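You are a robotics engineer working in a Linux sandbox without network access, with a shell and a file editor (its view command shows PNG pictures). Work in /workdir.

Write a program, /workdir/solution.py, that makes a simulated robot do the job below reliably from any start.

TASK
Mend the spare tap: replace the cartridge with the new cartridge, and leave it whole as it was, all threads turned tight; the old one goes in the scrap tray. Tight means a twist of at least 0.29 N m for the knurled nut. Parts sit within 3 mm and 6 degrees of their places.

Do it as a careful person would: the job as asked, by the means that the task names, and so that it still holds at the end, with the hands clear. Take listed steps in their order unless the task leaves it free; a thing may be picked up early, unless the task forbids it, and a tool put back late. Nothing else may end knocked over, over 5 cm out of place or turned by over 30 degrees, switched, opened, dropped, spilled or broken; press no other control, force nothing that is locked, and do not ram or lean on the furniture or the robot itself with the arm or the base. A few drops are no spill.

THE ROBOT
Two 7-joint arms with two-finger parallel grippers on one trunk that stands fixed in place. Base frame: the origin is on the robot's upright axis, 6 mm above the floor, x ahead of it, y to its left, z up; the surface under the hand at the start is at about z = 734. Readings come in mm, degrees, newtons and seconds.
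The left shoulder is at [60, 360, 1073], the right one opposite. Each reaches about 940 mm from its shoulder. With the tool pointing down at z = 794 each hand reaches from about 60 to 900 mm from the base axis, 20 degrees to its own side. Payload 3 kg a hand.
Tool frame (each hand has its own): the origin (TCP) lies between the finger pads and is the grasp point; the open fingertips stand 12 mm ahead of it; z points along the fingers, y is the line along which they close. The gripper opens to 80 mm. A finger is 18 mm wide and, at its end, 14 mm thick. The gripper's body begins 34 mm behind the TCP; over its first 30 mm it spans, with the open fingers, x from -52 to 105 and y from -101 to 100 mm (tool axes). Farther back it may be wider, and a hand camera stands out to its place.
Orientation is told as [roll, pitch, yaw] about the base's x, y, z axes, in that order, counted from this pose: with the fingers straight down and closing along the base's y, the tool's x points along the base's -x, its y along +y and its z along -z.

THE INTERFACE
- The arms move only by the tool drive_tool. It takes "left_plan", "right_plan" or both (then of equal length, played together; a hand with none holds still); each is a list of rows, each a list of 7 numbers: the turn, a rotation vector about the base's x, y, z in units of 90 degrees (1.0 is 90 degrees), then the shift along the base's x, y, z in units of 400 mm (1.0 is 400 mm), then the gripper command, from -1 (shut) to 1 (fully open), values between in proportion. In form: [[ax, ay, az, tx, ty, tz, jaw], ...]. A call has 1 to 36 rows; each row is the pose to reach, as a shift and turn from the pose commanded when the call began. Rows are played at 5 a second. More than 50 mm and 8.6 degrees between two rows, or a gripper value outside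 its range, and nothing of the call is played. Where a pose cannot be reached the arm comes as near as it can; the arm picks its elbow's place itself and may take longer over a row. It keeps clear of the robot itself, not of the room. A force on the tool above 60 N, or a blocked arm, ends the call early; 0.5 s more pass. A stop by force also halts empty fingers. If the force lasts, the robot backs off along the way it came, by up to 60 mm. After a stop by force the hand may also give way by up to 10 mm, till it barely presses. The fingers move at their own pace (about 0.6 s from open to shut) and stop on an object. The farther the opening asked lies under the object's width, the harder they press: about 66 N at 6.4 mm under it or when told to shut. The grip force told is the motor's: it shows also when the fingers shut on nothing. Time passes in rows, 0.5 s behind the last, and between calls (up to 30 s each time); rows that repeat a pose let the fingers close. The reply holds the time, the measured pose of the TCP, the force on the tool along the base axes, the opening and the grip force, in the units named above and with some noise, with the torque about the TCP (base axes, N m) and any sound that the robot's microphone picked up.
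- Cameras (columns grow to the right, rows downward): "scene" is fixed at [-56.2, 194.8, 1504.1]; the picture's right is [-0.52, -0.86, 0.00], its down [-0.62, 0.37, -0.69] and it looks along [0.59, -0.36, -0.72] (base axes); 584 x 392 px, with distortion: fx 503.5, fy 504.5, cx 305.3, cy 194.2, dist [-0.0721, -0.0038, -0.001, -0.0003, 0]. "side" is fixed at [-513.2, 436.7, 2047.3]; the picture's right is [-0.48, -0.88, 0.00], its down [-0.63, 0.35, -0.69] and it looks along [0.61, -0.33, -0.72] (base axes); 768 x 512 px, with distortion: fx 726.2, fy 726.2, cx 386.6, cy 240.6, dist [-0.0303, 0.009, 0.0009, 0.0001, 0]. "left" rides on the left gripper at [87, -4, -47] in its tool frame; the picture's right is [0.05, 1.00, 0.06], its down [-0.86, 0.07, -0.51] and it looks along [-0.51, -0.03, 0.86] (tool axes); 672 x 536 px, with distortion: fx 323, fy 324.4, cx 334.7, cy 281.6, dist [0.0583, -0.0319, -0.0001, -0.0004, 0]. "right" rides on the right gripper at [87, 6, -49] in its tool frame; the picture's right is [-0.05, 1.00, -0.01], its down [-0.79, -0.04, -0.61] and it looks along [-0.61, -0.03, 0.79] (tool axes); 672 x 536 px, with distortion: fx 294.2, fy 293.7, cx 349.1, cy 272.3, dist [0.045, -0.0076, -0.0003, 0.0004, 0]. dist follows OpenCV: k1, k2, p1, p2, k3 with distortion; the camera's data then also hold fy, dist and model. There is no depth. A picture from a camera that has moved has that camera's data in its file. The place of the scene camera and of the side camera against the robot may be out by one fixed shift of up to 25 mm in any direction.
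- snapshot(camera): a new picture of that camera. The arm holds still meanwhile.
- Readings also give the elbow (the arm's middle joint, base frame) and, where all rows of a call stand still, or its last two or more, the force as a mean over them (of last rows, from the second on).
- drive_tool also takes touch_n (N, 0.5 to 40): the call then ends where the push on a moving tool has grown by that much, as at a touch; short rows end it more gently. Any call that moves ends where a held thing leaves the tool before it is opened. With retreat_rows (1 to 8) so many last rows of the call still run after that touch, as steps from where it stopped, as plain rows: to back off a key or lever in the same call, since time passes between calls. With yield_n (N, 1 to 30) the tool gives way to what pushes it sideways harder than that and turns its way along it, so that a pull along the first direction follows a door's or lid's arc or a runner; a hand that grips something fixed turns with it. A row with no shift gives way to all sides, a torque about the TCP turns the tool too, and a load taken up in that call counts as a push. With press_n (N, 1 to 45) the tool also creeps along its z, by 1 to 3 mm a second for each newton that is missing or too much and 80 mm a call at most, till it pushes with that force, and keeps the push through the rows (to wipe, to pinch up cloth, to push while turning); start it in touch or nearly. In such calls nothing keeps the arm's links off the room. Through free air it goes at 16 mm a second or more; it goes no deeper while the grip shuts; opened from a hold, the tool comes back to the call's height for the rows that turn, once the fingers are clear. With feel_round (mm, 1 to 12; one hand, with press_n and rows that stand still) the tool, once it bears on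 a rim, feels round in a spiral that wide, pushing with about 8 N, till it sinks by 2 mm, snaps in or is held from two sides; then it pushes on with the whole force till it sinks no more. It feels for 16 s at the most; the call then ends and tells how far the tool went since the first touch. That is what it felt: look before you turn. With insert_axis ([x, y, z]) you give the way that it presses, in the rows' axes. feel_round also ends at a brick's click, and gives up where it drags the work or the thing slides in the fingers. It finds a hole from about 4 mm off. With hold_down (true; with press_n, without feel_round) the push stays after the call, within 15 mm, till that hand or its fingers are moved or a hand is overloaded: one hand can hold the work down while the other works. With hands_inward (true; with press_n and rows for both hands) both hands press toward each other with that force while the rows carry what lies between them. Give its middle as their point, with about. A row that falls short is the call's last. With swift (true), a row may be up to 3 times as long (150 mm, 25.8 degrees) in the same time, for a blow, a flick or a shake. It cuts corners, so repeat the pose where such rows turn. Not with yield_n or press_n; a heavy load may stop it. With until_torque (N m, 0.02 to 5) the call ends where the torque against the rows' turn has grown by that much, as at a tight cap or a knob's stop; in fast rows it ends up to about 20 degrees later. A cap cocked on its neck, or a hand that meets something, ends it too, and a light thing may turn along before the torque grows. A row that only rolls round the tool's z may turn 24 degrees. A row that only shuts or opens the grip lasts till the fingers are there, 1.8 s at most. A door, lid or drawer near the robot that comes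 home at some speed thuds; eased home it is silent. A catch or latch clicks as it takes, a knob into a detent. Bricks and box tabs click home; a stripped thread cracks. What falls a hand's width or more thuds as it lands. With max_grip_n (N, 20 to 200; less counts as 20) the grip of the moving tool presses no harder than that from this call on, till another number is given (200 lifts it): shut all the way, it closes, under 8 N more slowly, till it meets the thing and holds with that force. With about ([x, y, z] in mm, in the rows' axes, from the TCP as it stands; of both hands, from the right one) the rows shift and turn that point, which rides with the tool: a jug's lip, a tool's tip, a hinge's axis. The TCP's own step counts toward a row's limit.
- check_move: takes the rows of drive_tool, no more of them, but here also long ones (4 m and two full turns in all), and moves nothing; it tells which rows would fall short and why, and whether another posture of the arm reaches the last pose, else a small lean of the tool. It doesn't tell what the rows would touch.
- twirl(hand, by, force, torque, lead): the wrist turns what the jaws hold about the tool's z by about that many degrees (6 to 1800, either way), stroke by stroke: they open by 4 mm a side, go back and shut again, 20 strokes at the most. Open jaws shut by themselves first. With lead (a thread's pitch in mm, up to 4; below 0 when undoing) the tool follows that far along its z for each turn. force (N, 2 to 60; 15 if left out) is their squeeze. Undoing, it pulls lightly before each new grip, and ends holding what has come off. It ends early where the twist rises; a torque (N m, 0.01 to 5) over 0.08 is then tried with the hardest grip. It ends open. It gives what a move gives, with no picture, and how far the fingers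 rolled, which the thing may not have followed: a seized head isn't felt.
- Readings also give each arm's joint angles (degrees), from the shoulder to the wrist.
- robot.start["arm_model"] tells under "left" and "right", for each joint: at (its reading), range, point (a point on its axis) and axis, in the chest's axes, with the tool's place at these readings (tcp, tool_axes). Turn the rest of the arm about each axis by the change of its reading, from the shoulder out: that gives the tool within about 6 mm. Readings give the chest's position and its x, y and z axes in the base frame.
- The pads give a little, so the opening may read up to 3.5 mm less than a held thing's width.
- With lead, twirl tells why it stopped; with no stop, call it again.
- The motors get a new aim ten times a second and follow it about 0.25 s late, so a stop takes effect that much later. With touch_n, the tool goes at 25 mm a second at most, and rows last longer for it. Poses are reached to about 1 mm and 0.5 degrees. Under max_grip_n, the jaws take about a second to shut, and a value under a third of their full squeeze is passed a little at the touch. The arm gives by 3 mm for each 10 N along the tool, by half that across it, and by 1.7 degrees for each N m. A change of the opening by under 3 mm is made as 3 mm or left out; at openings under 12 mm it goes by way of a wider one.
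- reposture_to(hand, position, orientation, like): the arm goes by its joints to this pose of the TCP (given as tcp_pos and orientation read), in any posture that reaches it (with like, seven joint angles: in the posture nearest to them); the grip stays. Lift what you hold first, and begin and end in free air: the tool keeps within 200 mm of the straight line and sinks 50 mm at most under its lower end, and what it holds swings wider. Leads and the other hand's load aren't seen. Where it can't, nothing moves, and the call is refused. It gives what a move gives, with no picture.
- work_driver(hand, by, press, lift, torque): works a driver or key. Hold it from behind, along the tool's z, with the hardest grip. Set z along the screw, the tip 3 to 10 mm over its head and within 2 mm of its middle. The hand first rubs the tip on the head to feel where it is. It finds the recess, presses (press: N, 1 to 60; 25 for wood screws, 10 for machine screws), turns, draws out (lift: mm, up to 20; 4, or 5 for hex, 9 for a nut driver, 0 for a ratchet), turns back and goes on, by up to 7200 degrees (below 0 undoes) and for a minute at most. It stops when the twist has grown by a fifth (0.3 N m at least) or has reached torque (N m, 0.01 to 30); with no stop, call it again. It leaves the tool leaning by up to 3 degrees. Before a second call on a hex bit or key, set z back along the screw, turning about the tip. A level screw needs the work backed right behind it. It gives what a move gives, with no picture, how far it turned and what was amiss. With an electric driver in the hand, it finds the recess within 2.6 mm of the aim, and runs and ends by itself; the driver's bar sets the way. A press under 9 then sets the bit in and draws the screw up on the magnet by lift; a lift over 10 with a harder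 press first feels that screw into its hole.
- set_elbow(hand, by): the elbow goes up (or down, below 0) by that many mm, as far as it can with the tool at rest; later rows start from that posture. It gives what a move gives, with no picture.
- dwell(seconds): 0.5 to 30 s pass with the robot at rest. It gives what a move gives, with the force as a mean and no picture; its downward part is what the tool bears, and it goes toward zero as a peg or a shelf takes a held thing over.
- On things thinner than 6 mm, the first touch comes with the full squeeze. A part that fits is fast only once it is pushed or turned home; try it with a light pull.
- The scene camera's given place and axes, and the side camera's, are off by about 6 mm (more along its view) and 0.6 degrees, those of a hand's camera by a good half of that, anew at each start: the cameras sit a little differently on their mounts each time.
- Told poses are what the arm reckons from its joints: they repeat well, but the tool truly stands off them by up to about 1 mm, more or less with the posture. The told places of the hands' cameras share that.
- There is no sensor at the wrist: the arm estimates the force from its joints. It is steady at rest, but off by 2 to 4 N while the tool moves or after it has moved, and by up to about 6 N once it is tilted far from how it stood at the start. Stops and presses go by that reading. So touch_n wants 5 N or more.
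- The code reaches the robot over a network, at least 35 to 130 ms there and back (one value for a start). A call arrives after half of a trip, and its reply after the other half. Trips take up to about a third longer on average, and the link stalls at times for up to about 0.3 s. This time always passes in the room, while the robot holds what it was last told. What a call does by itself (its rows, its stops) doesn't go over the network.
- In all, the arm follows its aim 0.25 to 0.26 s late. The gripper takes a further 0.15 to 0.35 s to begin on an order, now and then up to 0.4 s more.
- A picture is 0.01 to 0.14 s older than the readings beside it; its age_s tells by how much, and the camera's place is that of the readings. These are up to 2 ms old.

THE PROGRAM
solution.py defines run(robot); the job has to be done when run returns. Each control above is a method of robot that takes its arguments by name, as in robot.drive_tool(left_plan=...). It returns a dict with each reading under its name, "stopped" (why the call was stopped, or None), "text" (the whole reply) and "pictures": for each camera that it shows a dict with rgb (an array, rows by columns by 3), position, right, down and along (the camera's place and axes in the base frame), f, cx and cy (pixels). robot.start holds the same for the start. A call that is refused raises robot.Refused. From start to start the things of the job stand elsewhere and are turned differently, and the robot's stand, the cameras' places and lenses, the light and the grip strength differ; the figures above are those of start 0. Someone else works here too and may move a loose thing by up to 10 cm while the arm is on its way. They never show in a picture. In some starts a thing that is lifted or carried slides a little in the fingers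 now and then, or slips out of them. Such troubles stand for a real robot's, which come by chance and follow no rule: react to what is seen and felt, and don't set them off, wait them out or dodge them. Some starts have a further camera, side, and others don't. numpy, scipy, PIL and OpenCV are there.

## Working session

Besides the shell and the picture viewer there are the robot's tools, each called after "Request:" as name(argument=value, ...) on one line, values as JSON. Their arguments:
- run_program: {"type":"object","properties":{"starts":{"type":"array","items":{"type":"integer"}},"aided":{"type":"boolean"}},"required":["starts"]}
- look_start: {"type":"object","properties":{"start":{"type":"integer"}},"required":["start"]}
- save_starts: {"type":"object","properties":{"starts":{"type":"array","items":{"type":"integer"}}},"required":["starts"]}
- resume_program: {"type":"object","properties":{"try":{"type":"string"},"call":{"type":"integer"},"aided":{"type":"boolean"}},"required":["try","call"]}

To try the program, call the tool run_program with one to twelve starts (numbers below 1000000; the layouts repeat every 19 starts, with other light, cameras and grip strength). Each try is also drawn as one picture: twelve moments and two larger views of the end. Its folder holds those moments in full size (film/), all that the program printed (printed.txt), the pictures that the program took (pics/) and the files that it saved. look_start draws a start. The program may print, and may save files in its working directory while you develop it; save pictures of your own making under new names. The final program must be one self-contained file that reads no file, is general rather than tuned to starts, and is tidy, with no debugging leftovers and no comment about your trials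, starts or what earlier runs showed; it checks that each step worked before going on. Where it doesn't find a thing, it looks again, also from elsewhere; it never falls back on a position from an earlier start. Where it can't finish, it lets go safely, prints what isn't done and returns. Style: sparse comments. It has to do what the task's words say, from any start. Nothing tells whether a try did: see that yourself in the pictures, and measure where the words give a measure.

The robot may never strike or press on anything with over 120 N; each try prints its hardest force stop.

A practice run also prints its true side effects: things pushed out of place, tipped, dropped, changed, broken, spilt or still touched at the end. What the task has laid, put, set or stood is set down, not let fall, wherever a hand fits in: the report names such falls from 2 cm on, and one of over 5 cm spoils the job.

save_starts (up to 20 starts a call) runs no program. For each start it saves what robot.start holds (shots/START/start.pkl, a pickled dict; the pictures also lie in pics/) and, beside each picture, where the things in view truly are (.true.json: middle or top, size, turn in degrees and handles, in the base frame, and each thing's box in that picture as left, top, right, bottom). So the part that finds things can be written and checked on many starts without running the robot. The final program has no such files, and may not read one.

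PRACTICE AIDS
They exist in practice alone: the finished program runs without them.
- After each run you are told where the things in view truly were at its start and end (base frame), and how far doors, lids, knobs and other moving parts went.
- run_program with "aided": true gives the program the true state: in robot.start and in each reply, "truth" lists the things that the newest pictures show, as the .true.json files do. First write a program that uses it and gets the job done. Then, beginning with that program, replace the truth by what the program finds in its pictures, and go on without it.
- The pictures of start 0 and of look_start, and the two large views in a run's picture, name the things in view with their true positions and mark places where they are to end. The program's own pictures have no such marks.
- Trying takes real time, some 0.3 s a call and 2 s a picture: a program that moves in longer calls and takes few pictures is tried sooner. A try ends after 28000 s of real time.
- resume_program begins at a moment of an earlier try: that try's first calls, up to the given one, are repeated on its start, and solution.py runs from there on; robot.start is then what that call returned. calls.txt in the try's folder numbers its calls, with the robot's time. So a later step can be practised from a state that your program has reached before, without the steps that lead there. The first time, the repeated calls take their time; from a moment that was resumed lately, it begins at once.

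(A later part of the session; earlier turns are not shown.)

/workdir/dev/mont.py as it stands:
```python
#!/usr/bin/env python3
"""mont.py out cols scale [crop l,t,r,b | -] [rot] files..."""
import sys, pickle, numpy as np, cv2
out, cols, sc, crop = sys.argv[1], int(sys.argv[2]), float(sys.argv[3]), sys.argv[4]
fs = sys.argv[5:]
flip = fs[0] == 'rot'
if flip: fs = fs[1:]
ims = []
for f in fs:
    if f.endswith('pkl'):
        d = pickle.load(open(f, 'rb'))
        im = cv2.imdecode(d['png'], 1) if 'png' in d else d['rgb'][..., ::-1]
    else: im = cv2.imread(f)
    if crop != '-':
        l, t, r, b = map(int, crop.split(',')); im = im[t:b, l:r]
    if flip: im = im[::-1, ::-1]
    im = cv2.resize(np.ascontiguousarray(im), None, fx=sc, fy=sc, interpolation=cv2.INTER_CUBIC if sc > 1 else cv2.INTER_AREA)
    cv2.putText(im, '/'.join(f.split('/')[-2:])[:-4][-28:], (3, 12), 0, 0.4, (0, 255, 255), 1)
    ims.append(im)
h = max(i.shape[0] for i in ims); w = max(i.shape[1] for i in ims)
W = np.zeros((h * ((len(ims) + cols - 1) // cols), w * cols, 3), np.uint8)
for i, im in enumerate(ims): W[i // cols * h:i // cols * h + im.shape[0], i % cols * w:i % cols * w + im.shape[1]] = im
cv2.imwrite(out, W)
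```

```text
truly, at the end (base frame, mm): new cartridge middle [460.0, 53.0, 833.0], turned -85.0 degrees; cover dome middle [461.0, 54.0, 831.0], turned -85.0 degrees; mixer handle middle [430.0, 51.0, 870.0], turned -85.0 degrees; cartridge middle [480.0, -84.0, 774.0], turned -87.0 degrees; scrap top [484.0, -85.0, 738.0], turned -97.0 degrees; cream gift box right front ear middle [302.0, 492.0, 735.0], turned to -0.0 degrees (shut 90.0, open 0.0); cream gift box front wall middle [298.0, 607.0, 735.0], turned to 0.0 degrees (shut 90.0, open 0.0); cream gift box right outer wall middle [386.0, 486.0, 735.0], turned to -0.0 degrees (shut 90.0, open 0.0); cream gift box middle [384.0, 609.0, 735.0], turned -89.0 degrees; cream gift box right wall top middle [387.0, 454.0, 735.0], turned to 0.0 degrees (shut 90.0, open 0.0); cream gift box right inner wall middle [388.0, 422.0, 735.0], turned to 0.0 degrees (shut 90.0, open 0.0); cream gift box right back ear middle [470.0, 496.0, 735.0], turned to 0.0 degrees (shut 90.0, open 0.0); cream gift box back wall middle [469.0, 611.0, 735.0], turned to -0.0 degrees (shut 90.0, open 0.0); drip grid middle [498.0, -479.0, 746.0], turned -83.0 degrees
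truly, parts that move: cream gift box right inner wall turns from 90 (shut) to 0 (open) degrees: 0 at the start, 0 to 0 on the way, 0 at the end; cream gift box right wall top turns from 90 (shut) to 0 (open) degrees: 0 at the start, 0 to 0 on the way, 0 at the end; cream gift box right outer wall turns from 90 (shut) to 0 (open) degrees: -0 at the start, -0 to -0 on the way, -0 at the end; cream gift box right back ear turns from 90 (shut) to 0 (open) degrees: 0 at the start, 0 to 0 on the way, 0 at the end; cream gift box right front ear turns from 90 (shut) to 0 (open) degrees: -0 at the start, -0 to -0 on the way, -0 at the end; cream gift box right lid wing turns from 90 (shut) to 0 (open) degrees: 0 at the start, 0 to 0 on the way, 0 at the end; cream gift box back wall turns from 90 (shut) to 0 (open) degrees: -0 at the start, -0 to -0 on the way, -0 at the end; cream gift box front wall turns from 90 (shut) to 0 (open) degrees: 0 at the start, 0 to 0 on the way, 0 at the end
The nut is tightened with 0.70 N m.
The tap is mended.

start 2066: the program ran to its end; ended at 647 s after 356 calls; force stops 0; side effects: none; picture: runs/060_start2066/film.png
truly, at the start (base frame, mm): new cartridge middle [574.0, 56.0, 770.0], turned -49.0 degrees; cover dome middle [488.0, -25.0, 830.0], turned -96.0 degrees; mixer handle middle [457.0, -22.0, 869.0], turned -96.0 degrees; scrap top [493.0, -172.0, 738.0], turned -82.0 degrees; cream gift box right back ear middle [557.0, 368.0, 735.0], turned to 0.0 degrees (shut 90.0, open 0.0); cream gift box right inner wall middle [478.0, 290.0, 735.0], turned to 0.0 degrees (shut 90.0, open 0.0); cream gift box right lid wing middle [643.0, 385.0, 735.0], turned to 0.0 degrees (shut 90.0, open 0.0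); cream gift box right wall top middle [476.0, 322.0, 735.0], turned to 0.0 degrees (shut 90.0, open 0.0); scrap tray middle [493.0, -172.0, 746.0], turned -82.0 degrees; cream gift box right outer wall middle [474.0, 354.0, 735.0], turned to -0.0 degrees (shut 90.0, open 0.0); palm brush middle [400.0, -317.0, 771.0], turned -90.0 degrees; pink soap bottle middle [610.0, -340.0, 783.0], turned -108.0 degrees; cream gift box back wall middle [551.0, 482.0, 735.0], turned to -0.0 degrees (shut 90.0, open 0.0); pink pump head middle [497.0, -374.0, 745.0], turned -124.0 degrees; cream gift box lid middle [635.0, 488.0, 735.0], turned to -0.0 degrees (shut 90.0, open 0.0); cream gift box right front ear middle [389.0, 357.0, 735.0], turned to -0.0 degrees (shut 90.0, open 0.0)
truly, at the end (base frame, mm): new cartridge middle [486.0, -25.0, 833.0], turned -96.0 degrees; cover dome middle [488.0, -25.0, 830.0], turned -96.0 degrees; mixer handle middle [457.0, -22.0, 869.0], turned -96.0 degrees; cartridge middle [490.0, -172.0, 774.0], turned -92.0 degrees; scrap top [493.0, -172.0, 738.0], turned -82.0 degrees; drip grid middle [396.0, -575.0, 745.0], turned -103.0 degrees; cream gift box left front ear middle [375.0, 586.0, 735.0], turned to -0.0 degrees (shut 90.0, open 0.0); cream gift box front wall middle [381.0, 471.0, 735.0], turned to 0.0 degrees (shut 90.0, open 0.0); cream gift box left outer wall middle [458.0, 599.0, 735.0], turned to -0.0 degrees (shut 90.0, open 0.0); cream gift box middle [466.0, 477.0, 735.0], turned -86.0 degrees; cream gift box left wall top middle [456.0, 631.0, 735.0], turned to 0.0 degrees (shut 90.0, open 0.0)
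truly, parts that move: cream gift box right back ear turns from 90 (shut) to 0 (open) degrees: 0 at the start, 0 to 0 on the way, 0 at the end; cream gift box right inner wall turns from 90 (shut) to 0 (open) degrees: 0 at the start, 0 to 0 on the way, 0 at the end; cream gift box right lid wing turns from 90 (shut) to 0 (open) degrees: 0 at the start, 0 to 0 on the way, 0 at the end; cream gift box right wall top turns from 90 (shut) to 0 (open) degrees: 0 at the start, 0 to 0 on the way, 0 at the end; cream gift box right outer wall turns from 90 (shut) to 0 (open) degrees: -0 at the start, -0 to -0 on the way, -0 at the end; cream gift box back wall turns from 90 (shut) to 0 (open) degrees: -0 at the start, -0 to -0 on the way, -0 at the end; cream gift box lid turns from 90 (shut) to 0 (open) degrees: -0 at the start, -0 to -0 on the way, -0 at the end; cream gift box right front ear turns from 90 (shut) to 0 (open) degrees: -0 at the start, -0 to -0 on the way, -0 at the end
The nut is tightened with 0.96 N m.
The tap is mended.

start 2067: the program ran to its end; ended at 753 s after 410 calls; force stops 0; side effects: none; picture: runs/060_start2067/film.png
truly, at the start (base frame, mm): new cartridge middle [537.0, 101.0, 769.0], turned 77.0 degrees; cover dome middle [468.0, 35.0, 833.0], turned -89.0 degrees; mixer handle middle [436.0, 34.0, 874.0], turned -89.0 degrees; scrap top [493.0, -90.0, 736.0], turned -102.0 degrees; pink soap bottle middle [646.0, -282.0, 781.0], turned -81.0 degrees; cream gift box right lid wing middle [503.0, 316.0, 733.0], turned to 0.0 degrees (shut 90.0, open 0.0); spare tap leaflet middle [770.0, 94.0, 864.0], turned -94.0 degrees; cream gift box tuck flap middle [621.0, 371.0, 733.0], turned to -0.0 degrees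 (shut 90.0, open 0.0); cream gift box right back ear middle [421.0, 346.0, 733.0], turned to 0.0 degrees (shut 90.0, open 0.0); palm brush middle [505.0, -261.0, 768.0], turned -77.0 degrees; cream gift box lid middle [550.0, 408.0, 733.0], turned to -0.0 degrees (shut 90.0, open 0.0); green soap bottle middle [579.0, -379.0, 781.0], turned -73.0 degrees; cream gift box back wall middle [475.0, 447.0, 733.0], turned to -0.0 degrees (shut 90.0, open 0.0); scrap tray middle [493.0, -90.0, 744.0], turned -102.0 degrees; cream gift box right wall top middle [328.0, 349.0, 733.0], turned to 0.0 degrees (shut 90.0, open 0.0); cream gift box right outer wall middle [343.0, 378.0, 733.0], turned to -0.0 degrees (shut 90.0, open 0.0)
truly, at the end (base frame, mm): new cartridge middle [466.0, 35.0, 836.0], turned -89.0 degrees; cover dome middle [468.0, 35.0, 833.0], turned -89.0 degrees; mixer handle middle [436.0, 34.0, 874.0], turned -89.0 degrees; cartridge middle [490.0, -91.0, 773.0], turned -89.0 degrees; scrap top [493.0, -90.0, 736.0], turned -102.0 degrees; cream gift box front wall middle [324.0, 526.0, 733.0], turned to 0.0 degrees (shut 90.0, open 0.0); cream gift box middle [399.0, 486.0, 733.0], turned -118.0 degrees; drip grid middle [421.0, -497.0, 742.0], turned -92.0 degrees; cream gift box left front ear middle [378.0, 627.0, 733.0], turned to -0.0 degrees (shut 90.0, open 0.0); cream gift box right front ear middle [272.0, 424.0, 733.0], turned to -0.0 degrees (shut 90.0, open 0.0); cream gift box left outer wall middle [456.0, 595.0, 733.0], turned to -0.0 degrees (shut 90.0, open 0.0); cream gift box right outer wall middle [343.0, 378.0, 733.0], turned to -0.0 degrees (shut 90.0, open 0.0); cream gift box left wall top middle [471.0, 624.0, 733.0], turned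 to 0.0 degrees (shut 90.0, open 0.0)
truly, parts that move: cream gift box right lid wing turns from 90 (shut) to 0 (open) degrees: 0 at the start, 0 to 0 on the way, 0 at the end; cream gift box tuck flap turns from 90 (shut) to 0 (open) degrees: -0 at the start, -0 to -0 on the way, -0 at the end; cream gift box right back ear turns from 90 (shut) to 0 (open) degrees: 0 at the start, 0 to 0 on the way, 0 at the end; cream gift box lid turns from 90 (shut) to 0 (open) degrees: -0 at the start, -0 to -0 on the way, -0 at the end; cream gift box back wall turns from 90 (shut) to 0 (open) degrees: -0 at the start, -0 to -0 on the way, -0 at the end; cream gift box right wall top turns from 90 (shut) to 0 (open) degrees: 0 at the start, 0 to 0 on the way, 0 at the end; cream gift box right outer wall turns from 90 (shut) to 0 (open) degrees: -0 at the start, -0 to -0 on the way, -0 at the end; cream gift box right inner wall turns from 90 (shut) to 0 (open) degrees: 0 at the start, 0 to 0 on the way, 0 at the end
Trying to fit the ring: it was no longer there.
The nut is tightened with 0.91 N m.
The tap is mended.

start 2068: the program ran to its end; ended at 1248 s after 628 calls; force stops 1, the hardest at 236 N; side effects: none; picture: runs/060_start2068/film.png
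truly, at the start (base frame, mm): new cartridge middle [398.0, 258.0, 787.0], turned 142.0 degrees; cover dome middle [454.0, 110.0, 851.0], turned -83.0 degrees; mixer handle middle [422.0, 106.0, 892.0], turned -83.0 degrees; scrap top [512.0, -29.0, 753.0], turned -97.0 degrees; scrap tray middle [512.0, -29.0, 761.0], turned -97.0 degrees; palm brush middle [504.0, -183.0, 783.0], turned -33.0 degrees; cream gift box right inner wall middle [478.0, 518.0, 750.0], turned to 0.0 degrees (shut 90.0, open 0.0); cream gift box right wall top middle [460.0, 544.0, 750.0], turned to 0.0 degrees (shut 90.0, open 0.0); spare tap leaflet middle [693.0, 237.0, 882.0], turned -82.0 degrees; cream gift box right front ear middle [368.0, 531.0, 750.0], turned to -0.0 degrees (shut 90.0, open 0.0); cream gift box right outer wall middle [442.0, 571.0, 750.0], turned to -0.0 degrees (shut 90.0, open 0.0); pink pump head middle [551.0, -244.0, 760.0], turned -88.0 degrees; pink soap bottle middle [670.0, -184.0, 798.0], turned -109.0 degrees; cream gift box right back ear middle [507.0, 625.0, 750.0], turned to 0.0 degrees (shut 90.0, open 0.0)
truly, at the end (base frame, mm): new cartridge middle [398.0, 258.0, 787.0], turned 142.0 degrees; knurled nut middle [454.0, 110.0, 850.0], turned -120.0 degrees; cover dome middle [453.0, 125.0, 881.0], turned -99.0 degrees; mixer handle middle [455.0, 263.0, 765.0], turned -155.0 degrees; scrap top [480.0, -37.0, 753.0], turned -88.0 degrees; cream gift box right front ear middle [368.0, 531.0, 750.0], turned to -0.0 degrees (shut 90.0, open 0.0); cream gift box front wall middle [303.0, 625.0, 750.0], turned to 0.0 degrees (shut 90.0, open 0.0); cream gift box right outer wall middle [442.0, 571.0, 750.0], turned to -0.0 degrees (shut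 90.0, open 0.0); cream gift box right wall top middle [460.0, 544.0, 750.0], turned to 0.0 degrees (shut 90.0, open 0.0); cream gift box middle [373.0, 673.0, 750.0], turned -56.0 degrees; cream gift box right inner wall middle [478.0, 518.0, 750.0], turned to 0.0 degrees (shut 90.0, open 0.0); drip grid middle [495.0, -515.0, 759.0], turned -108.0 degrees
truly, parts that move: cream gift box right inner wall turns from 90 (shut) to 0 (open) degrees: 0 at the start, 0 to 0 on the way, 0 at the end; cream gift box right wall top turns from 90 (shut) to 0 (open) degrees: 0 at the start, 0 to 0 on the way, 0 at the end; cream gift box right front ear turns from 90 (shut) to 0 (open) degrees: -0 at the start, -0 to -0 on the way, -0 at the end; cream gift box right outer wall turns from 90 (shut) to 0 (open) degrees: -0 at the start, -0 to -0 on the way, -0 at the end; cream gift box right back ear turns from 90 (shut) to 0 (open) degrees: 0 at the start, 0 to 0 on the way, 0 at the end; cream gift box right lid wing turns from 90 (shut) to 0 (open) degrees: 0 at the start, 0 to 0 on the way, 0 at the end; cream gift box back wall turns from 90 (shut) to 0 (open) degrees: -0 at the start, -0 to -0 on the way, -0 at the end; cream gift box lid turns from 90 (shut) to 0 (open) degrees: -0 at the start, -0 to -0 on the way, -0 at the end
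Trying to take off the nut: the fingers met something.
Trying to take off the nut: the fingers met something.
Trying to take off the nut: the fingers met something.
Trying to take off the nut: it was not found.
Trying to take off the nut: it was not found.
Trying to take off the nut: it was not found.
Trying to take off the nut: it was not found.
Trying to take off the nut: it was not found.
Not done: take off the nut; take off the ring; take off the old cartridge; put the old cartridge in the scrap tray; fit the new cartridge; fit the ring; fit the nut; fit the dome; fit the handle; see that the old cartridge is still in the tray.

start 2069: the program ran to its end; ended at 747 s after 414 calls; force stops 0; side effects: none; picture: runs/060_start2069/film.png
truly, at the start (base frame, mm): new cartridge middle [572.0, 162.0, 783.0], turned -83.0 degrees; cover dome middle [575.0, -39.0, 852.0], turned -92.0 degrees; mixer handle middle [540.0, -38.0, 896.0], turned -92.0 degrees; scrap top [608.0, -187.0, 747.0], turned -87.0 degrees; cream gift box right wall top middle [535.0, 252.0, 744.0], turned to 0.0 degrees (shut 90.0, open 0.0); cream gift box right inner wall middle [530.0, 220.0, 744.0], turned to 0.0 degrees (shut 90.0, open 0.0); cream gift box right outer wall middle [539.0, 284.0, 744.0], turned to -0.0 degrees (shut 90.0, open 0.0); cream gift box right back ear middle [623.0, 280.0, 744.0], turned to 0.0 degrees (shut 90.0, open 0.0); cream gift box right front ear middle [457.0, 303.0, 744.0], turned to -0.0 degrees (shut 90.0, open 0.0); cream gift box middle [556.0, 405.0, 744.0], turned -98.0 degrees; cream gift box right lid wing middle [710.0, 279.0, 744.0], turned to 0.0 degrees (shut 90.0, open 0.0); cream gift box back wall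 middle [641.0, 393.0, 744.0], turned to -0.0 degrees (shut 90.0, open 0.0); cream gift box front wall middle [472.0, 417.0, 744.0], turned to 0.0 degrees (shut 90.0, open 0.0); palm brush middle [505.0, -391.0, 777.0], turned -89.0 degrees; pink soap bottle middle [739.0, -352.0, 792.0], turned -45.0 degrees; scrap tray middle [608.0, -187.0, 755.0], turned -87.0 degrees
truly, at the end (base frame, mm): new cartridge middle [574.0, -39.0, 854.0], turned -92.0 degrees; cover dome middle [575.0, -39.0, 852.0], turned -91.0 degrees; mixer handle middle [540.0, -38.0, 896.0], turned -91.0 degrees; cartridge middle [600.0, -182.0, 787.0], turned 69.0 degrees; scrap top [609.0, -188.0, 747.0], turned -87.0 degrees; cream gift box left front ear middle [489.0, 531.0, 744.0], turned to -0.0 degrees (shut 90.0, open 0.0); palm brush middle [505.0, -391.0, 777.0], turned -89.0 degrees; drip grid middle [503.0, -609.0, 755.0], turned -80.0 degrees; cream gift box front wall middle [472.0, 417.0, 744.0], turned to 0.0 degrees (shut 90.0, open 0.0)
truly, parts that move: cream gift box right wall top turns from 90 (shut) to 0 (open) degrees: 0 at the start, 0 to 0 on the way, 0 at the end; cream gift box right inner wall turns from 90 (shut) to 0 (open) degrees: 0 at the start, 0 to 0 on the way, 0 at the end; cream gift box right outer wall turns from 90 (shut) to 0 (open) degrees: -0 at the start, -0 to -0 on the way, -0 at the end; cream gift box right back ear turns from 90 (shut) to 0 (open) degrees: 0 at the start, 0 to 0 on the way, 0 at the end; cream gift box right front ear turns from 90 (shut) to 0 (open) degrees: -0 at the start, -0 to -0 on the way, -0 at the end; cream gift box right lid wing turns from 90 (shut) to 0 (open) degrees: 0 at the start, 0 to 0 on the way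, 0 at the end; cream gift box back wall turns from 90 (shut) to 0 (open) degrees: -0 at the start, -0 to -0 on the way, -0 at the end; cream gift box front wall turns from 90 (shut) to 0 (open) degrees: 0 at the start, 0 to 0 on the way, 0 at the end
Trying to take off the nut: it slipped out of the fingers.
The nut is tightened with 0.92 N m.
The tap is mended.
```

```bash
cd /workdir
awk '$1>=55 && $1<150 {printf "%s:%.1f%s ", $1, $2-p, substr($4,1,1)} {p=$2}' runs/060_start2068/calls.txt; cd runs/060_start2068/pics; ls *_left.png | sed -n 17,45p | tr '\n' ' '; python3 /workdir/dev/mont.py /workdir/my/x.png 4 0.5 - $(ls *_left.png | sed -n 21,36p)
```

```text
55:3.8d 56:1.6d 57:0.0s 58:1.6d 59:1.6d 60:2.4d 61:1.6d 62:0.0s 63:1.3d 64:0.9d 65:1.0d 66:2.8d 67:2.1d 68:3.0d 69:1.6d 70:0.0s 71:1.0c 72:1.6d 73:5.0d 74:2.0d 75:0.0s 76:3.3d 77:1.5d 78:0.1s 79:1.2d 80:1.6d 81:1.2d 82:0.9d 83:0.1s 84:1.2d 85:1.6d 86:1.2d 87:1.0d 88:0.0s 89:1.2d 90:1.6d 91:1.2d 92:1.0d 93:0.0s 94:1.2d 95:1.6d 96:1.2d 97:1.0d 98:1.5d 99:1.6d 100:1.5d 101:1.6d 102:0.1s 103:0.8d 104:2.0d 105:1.6d 106:0.1s 107:0.8d 108:3.0d 109:1.6d 110:0.0s 111:5.0d 112:2.9d 113:0.9d 114:2.0d 115:1.1d 116:1.1d 117:1.8d 118:1.3d 119:0.8d 120:5.0d 121:1.6d 122:1.0d 123:0.0s 124:4.8d 125:1.8d 126:1.0d 127:0.9d 128:2.8d 129:1.0d 130:1.1d 131:1.6d 132:1.4d 133:0.7d 134:4.8d 135:1.6d 136:1.0d 137:0.0s 138:4.9d 139:1.8d 140:2.0d 141:1.2d 142:1.1d 143:1.8d 144:1.4d 145:0.7d 146:4.8d 147:1.6d 148:0.9d 149:0.1s 053_left.png 061_left.png 067_left.png 071_left.png 077_left.png 087_left.png 093_left.png 096_left.png 102_left.png 108_left.png 113_left.png 123_left.png 128_left.png 132_left.png 147_left.png 163_left.png 177_left.png 181_left.png 185_left.png 190_left.png 192_left.png 194_left.png 196_left.png 198_left.png 201_left.png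 203_left.png 205_left.png 208_left.png 210_left.png 
```

View /workdir/my/x.png

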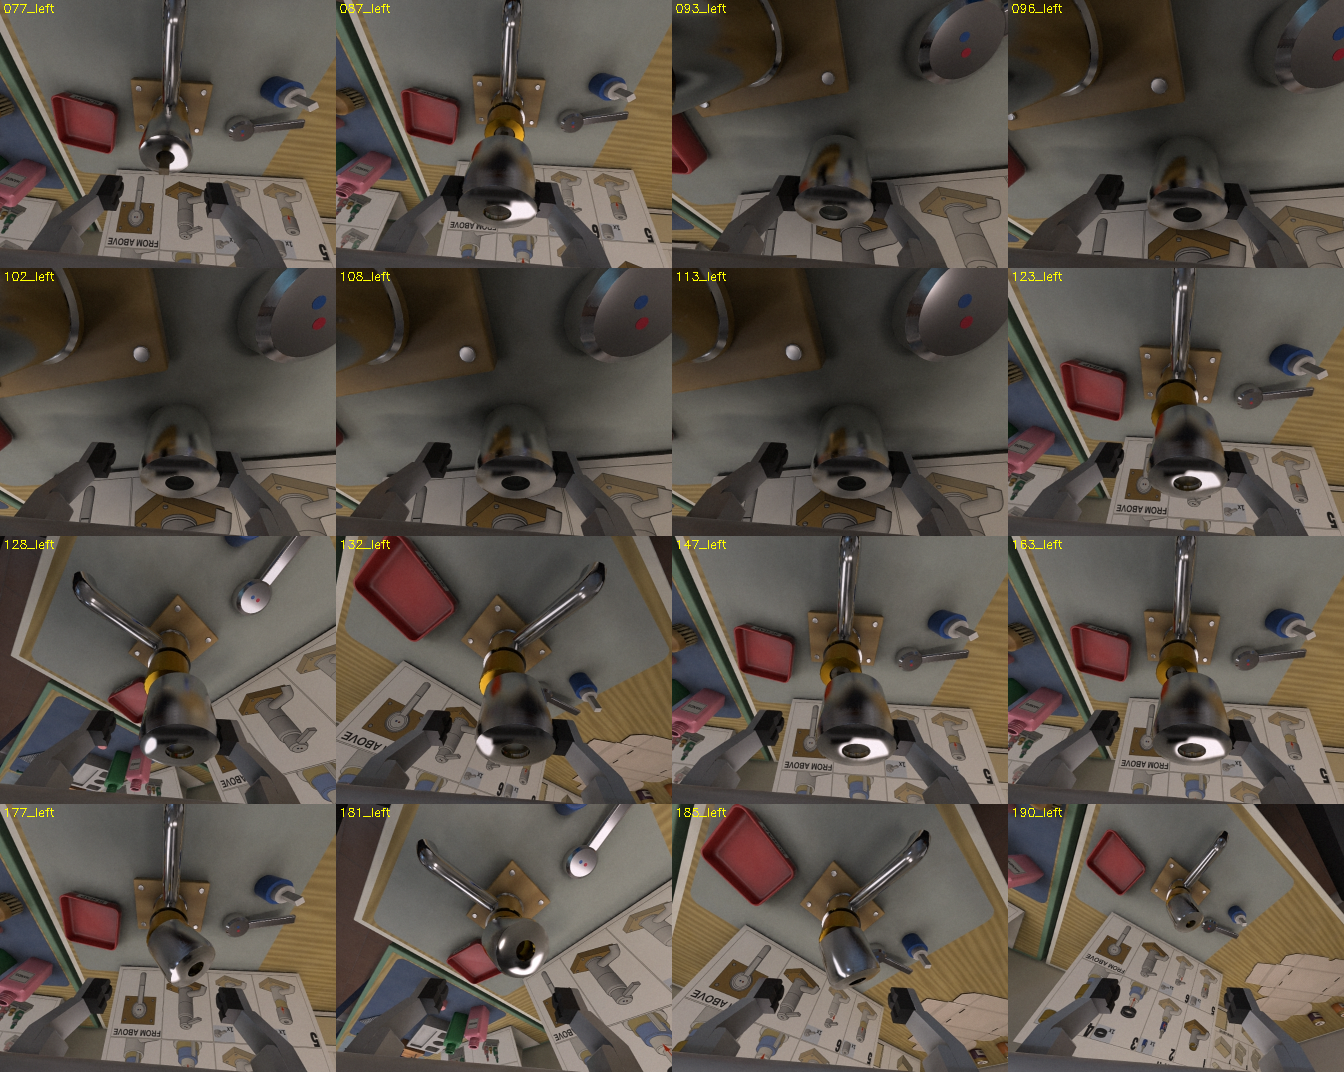

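View /workdir/runs/060_start2068/film.png

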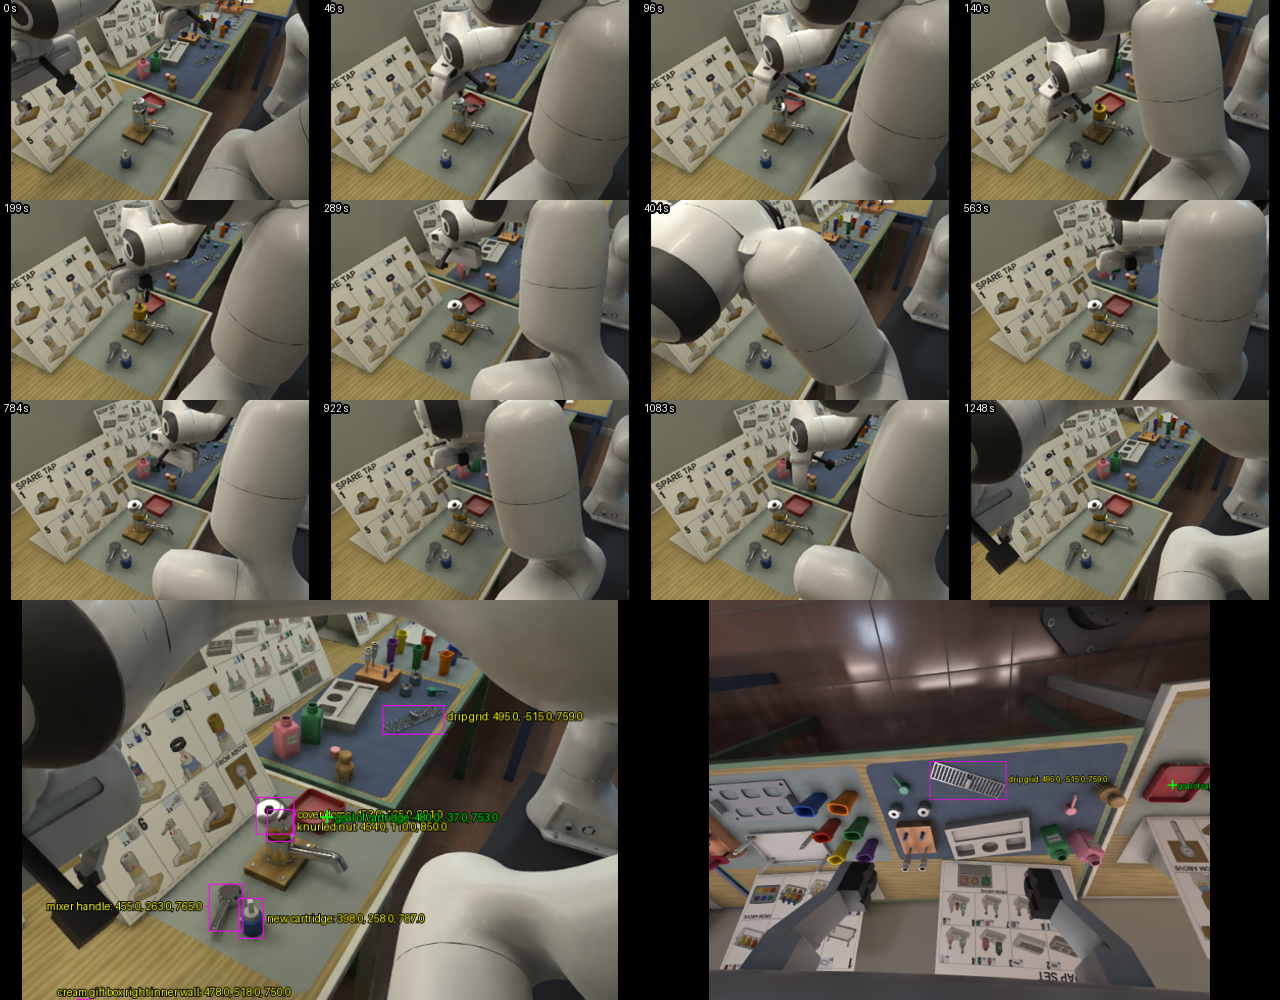

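```bash
cd /workdir && wc -l src/*.py && cat src/b_hand.py
```

```text
  569 src/a_vision.py
  197 src/b_hand.py
  178 src/c_bench.py
  655 src/d_job.py
 1599 total


class Stuck(Exception):
    """The job can't go on."""


class Mishap(Exception):
    """A step went wrong and may be tried again after a fresh look."""


PLUMB = (0.0, 0.0)
FINGERTIPS = 11.9
HIGH = 1080.0  # clear of everything on the table
PLAY, TIGHT_PLAY = 22, 11  # by how much the jaws open wider than what they take


class Hand:
    """One arm, moved by absolute poses [x, y, z, yaw, pitch, roll]; the yaw isn't wrapped."""
    NEAREST, FARTHEST = 280.0, 775.0

    def __init__(self, robot, side):
        self.robot, self.side, self.reply = robot, side, robot.start
        self.sign = 1 if side == 'left' else -1
        self.shoulder = np.array([60.0, 360.0 * self.sign])
        self.mount = np.zeros(6)
        self.aim = np.zeros(6)
        self.aim = self.reached
        self.lean, self.jaw = PLUMB, min(self.opening, 80.0)
        self.sounds = ''

    def read(self, name):
        return np.array(self.reply[f'{self.side}_{name}'], float)

    @property
    def reached(self):
        roll, pitch, yaw = self.read('orientation')
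        return np.r_[self.pos, self.aim[3] + wrap(yaw - self.aim[3]), pitch, roll]

    @property
    def pos(self):
        return self.read('tcp_pos')

    @property
    def rot(self):
        return turned(*self.reached[3:])

    @property
    def yaw(self):
        return self.aim[3]

    @property
    def opening(self):
        return float(self.read('opening'))

    @property
    def push(self):
        return self.read('wrist_force')[2]

    @property
    def twist(self):
        return self.read('ft_torque')[2]

    def spare_reach(self, xy):
        return np.minimum(self.FARTHEST - apart(xy, self.shoulder), apart(xy, self.shoulder) - self.NEAREST)

    def within_reach(self, xy, spare=0.0):
        out = np.asarray(xy)[:2] - self.shoulder
        return self.shoulder + unit(out) * np.clip(np.linalg.norm(out), self.NEAREST + spare, self.FARTHEST - spare)

    def yaw_range(self, xy):
        middle = bearing(np.asarray(xy)[:2] - self.shoulder) - 47 * self.sign
        return middle - 145, middle + 145

    def nearest_yaw(self, xy, yaw):
        """The direction within the wrist's range at that place that comes nearest."""
        low, high = self.yaw_range(xy)
        return np.clip((low + high) / 2 + wrap(yaw - (low + high) / 2), low, high)

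    def can_face(self, xy, yaw):
        return abs(wrap(self.nearest_yaw(xy, yaw) - yaw)) < 0.1

    def plan(self, poses):
        spins = Rotation.from_euler('ZYX', poses[:, 3:], degrees=True) * Rotation.from_matrix(turned(*self.aim[3:]).T)
        rows = np.column_stack([spins.as_rotvec(degrees=True) / 90, (poses - self.aim)[:, :3] / 400,
                                np.full(len(poses), self.jaw / 40 - 1)])
        return {self.side + '_plan': rows.tolist()}

    def can_reach(self, tcp, yaw, lean):
        above = np.r_[tcp + 150 * Z, yaw]
        crossing = np.linspace(self.aim, np.r_[above, PLUMB], 9)[1:]
        poses = np.vstack([crossing, np.r_[above, lean], np.r_[tcp, yaw, lean]])
        return 'fall short' not in self.robot.check_move(**self.plan(poses))['text']

    def move(self, xy=None, z=None, yaw=None, lean=None, jaw=None, step=35.0, hold=0, wary=False, **options):
        """Goes there in a straight line; False if the robot stopped short. A wary move stops at a touch."""
        if wary:
            options['touch_n'] = 15
        self.lean = self.lean if lean is None else lean
        self.jaw = self.jaw if jaw is None else min(jaw, 80.0)
        goal = np.r_[(self.aim if xy is None else xy)[:2], self.aim[2] if z is None else z,
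                     self.yaw if yaw is None else yaw, self.lean]
        while True:
            way = goal - self.aim
            count = int(np.ceil(max(np.linalg.norm(way[:3]) / step, abs(way[3:]).sum() / 8, 1)))
            shares = np.minimum(np.arange(1, count + hold + 1) / count, 1)[:36]
            shares = shares[shares * abs(way[3:]).sum() < 170]
            self.reply = self.robot.drive_tool(**self.plan(self.aim + shares[:, None] * way), **options)
            text = self.reply['text']
            self.sounds += ''.join(line for line in text.splitlines() if 'heard' in line)
            if self.reply['stopped'] or 'out of reach' in text:
                self.aim = self.reached
                if 'left the tool' in text:
                    raise Mishap('it slipped out of the fingers')
                return False
            self.aim = self.aim + shares[-1] * way
            if shares[-1] == 1:
                return True

    def go(self, *pose, **options):
        if not self.move(*pose, **options):
            raise Mishap(f'the {self.side} arm was stopped on its way')

    def settle(self, tcp, yaw, **options):
        """Goes to a pose in free air and takes out what the arm falls short by."""
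        for _ in range(3):
            self.go(tcp, tcp[2], yaw, hold=1, wary=True, **options)
            miss = abs(self.reached - self.aim)
            if miss[:2].max() < 0.45 and miss[2] < 1 and miss[3:].max() < 0.45:
                break
            self.aim = self.reached

    def back_off(self, by, **options):
        goal = self.aim[:3] + by * turned(*self.aim[3:])[:, 2]
        return self.move(goal, goal[2], **options)

    def rise(self, height):
        """Goes up to a height at least, upright and with the arm in its usual posture."""
        wary = self.lean != PLUMB
        if self.aim[2] < height - 1:
            self.move(z=height, step=25, wary=wary)
        for _ in range(2):
            self.unwind()
            there = self.aim[2] > height - 1 and abs(self.aim[4:]).max() < 1
            self.lean = PLUMB
            if there or self.move(z=max(self.aim[2], height), step=25, wary=wary):
                return
        raise Mishap(f'the {self.side} arm could not rise')

    def unwind(self):
        """Goes back to the usual posture if the elbow has crept aside or the wrist has turned over."""
        joints = self.read('joint angles')
        turned_over = abs(joints[4]) > 70 or joints[5] < 0
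        if turned_over or abs(joints[2]) > 40:
            self.move(z=max(self.aim[2] + 60, HIGH * turned_over))
            upright = np.r_[self.within_reach(self.pos), self.aim[2], self.nearest_yaw(self.pos, self.yaw), PLUMB]
            if not self.reposture(upright):
                self.reposture(self.reached)

    def reposture(self, pose):
        """Goes to a pose by the joints, in the usual posture; False if the robot finds no way."""
        way, (yaw, pitch, roll) = bearing(pose[:2] - self.shoulder), pose[3:]
        try:
            self.reply = self.robot.reposture_to(
                hand=self.side, position=pose[:3].tolist(), orientation=[roll, pitch, wrap(yaw)],
                like=[-self.sign * way, 0, 0, 125, 0, 55, self.sign * (yaw - way)])
        except self.robot.Refused:
            return False
        self.aim[3] = yaw
        self.aim = self.reached
        return True

    def look(self):
        return View(self.robot.snapshot(camera=self.side)['pictures'][self.side], self.mount)

    def stow(self):
        self.rise(HIGH)
        self.move((330, 540 * self.sign), 1150, 0, jaw=80, step=45)


def gripper_boxes(opening):
    """Lower and upper corners of pads, fingers, body, camera and wrist, with x the way the hand faces and z up."""
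    spans = ((-9, 9, opening / 2 + 15, -12, 6), (-11, 11, opening / 2 + 27, 6, 34), (-22, 22, 103, 34, 60),
             (-33, 33, 103, 60, 100), (-105, 52, 21, 44, 56), (-116, 52, 21, 56, 100), (-65, 65, 103, 100, 300))
    return np.array([((back, -half, low), (front, half, high)) for back, front, half, low, high in spans], np.float32)


def clearance(obstacles, tcps, rot, opening):
    """The least gap between some points and the gripper as it comes in along its fingers, for each place of the TCP."""
    x, y, z = (np.float32(obstacles @ axis) - np.float32(np.atleast_2d(tcps) @ axis)[:, None] for axis in rot.T)
    gaps = [reduce(np.maximum, (low[0] - x, x - high[0], abs(y) - high[1], low[2] - z, z - 300)).min(1)
            for low, high in gripper_boxes(opening)]
    return np.min(gaps, 0)


def gripper_bottom(ups, opening):
    """The height of the gripper's lowest corner over the TCP, for each vertical given in its axes."""
    return (gripper_boxes(opening) * np.reshape(ups, (-1, 1, 1, 3))).min(2).sum(2).min(1)
```

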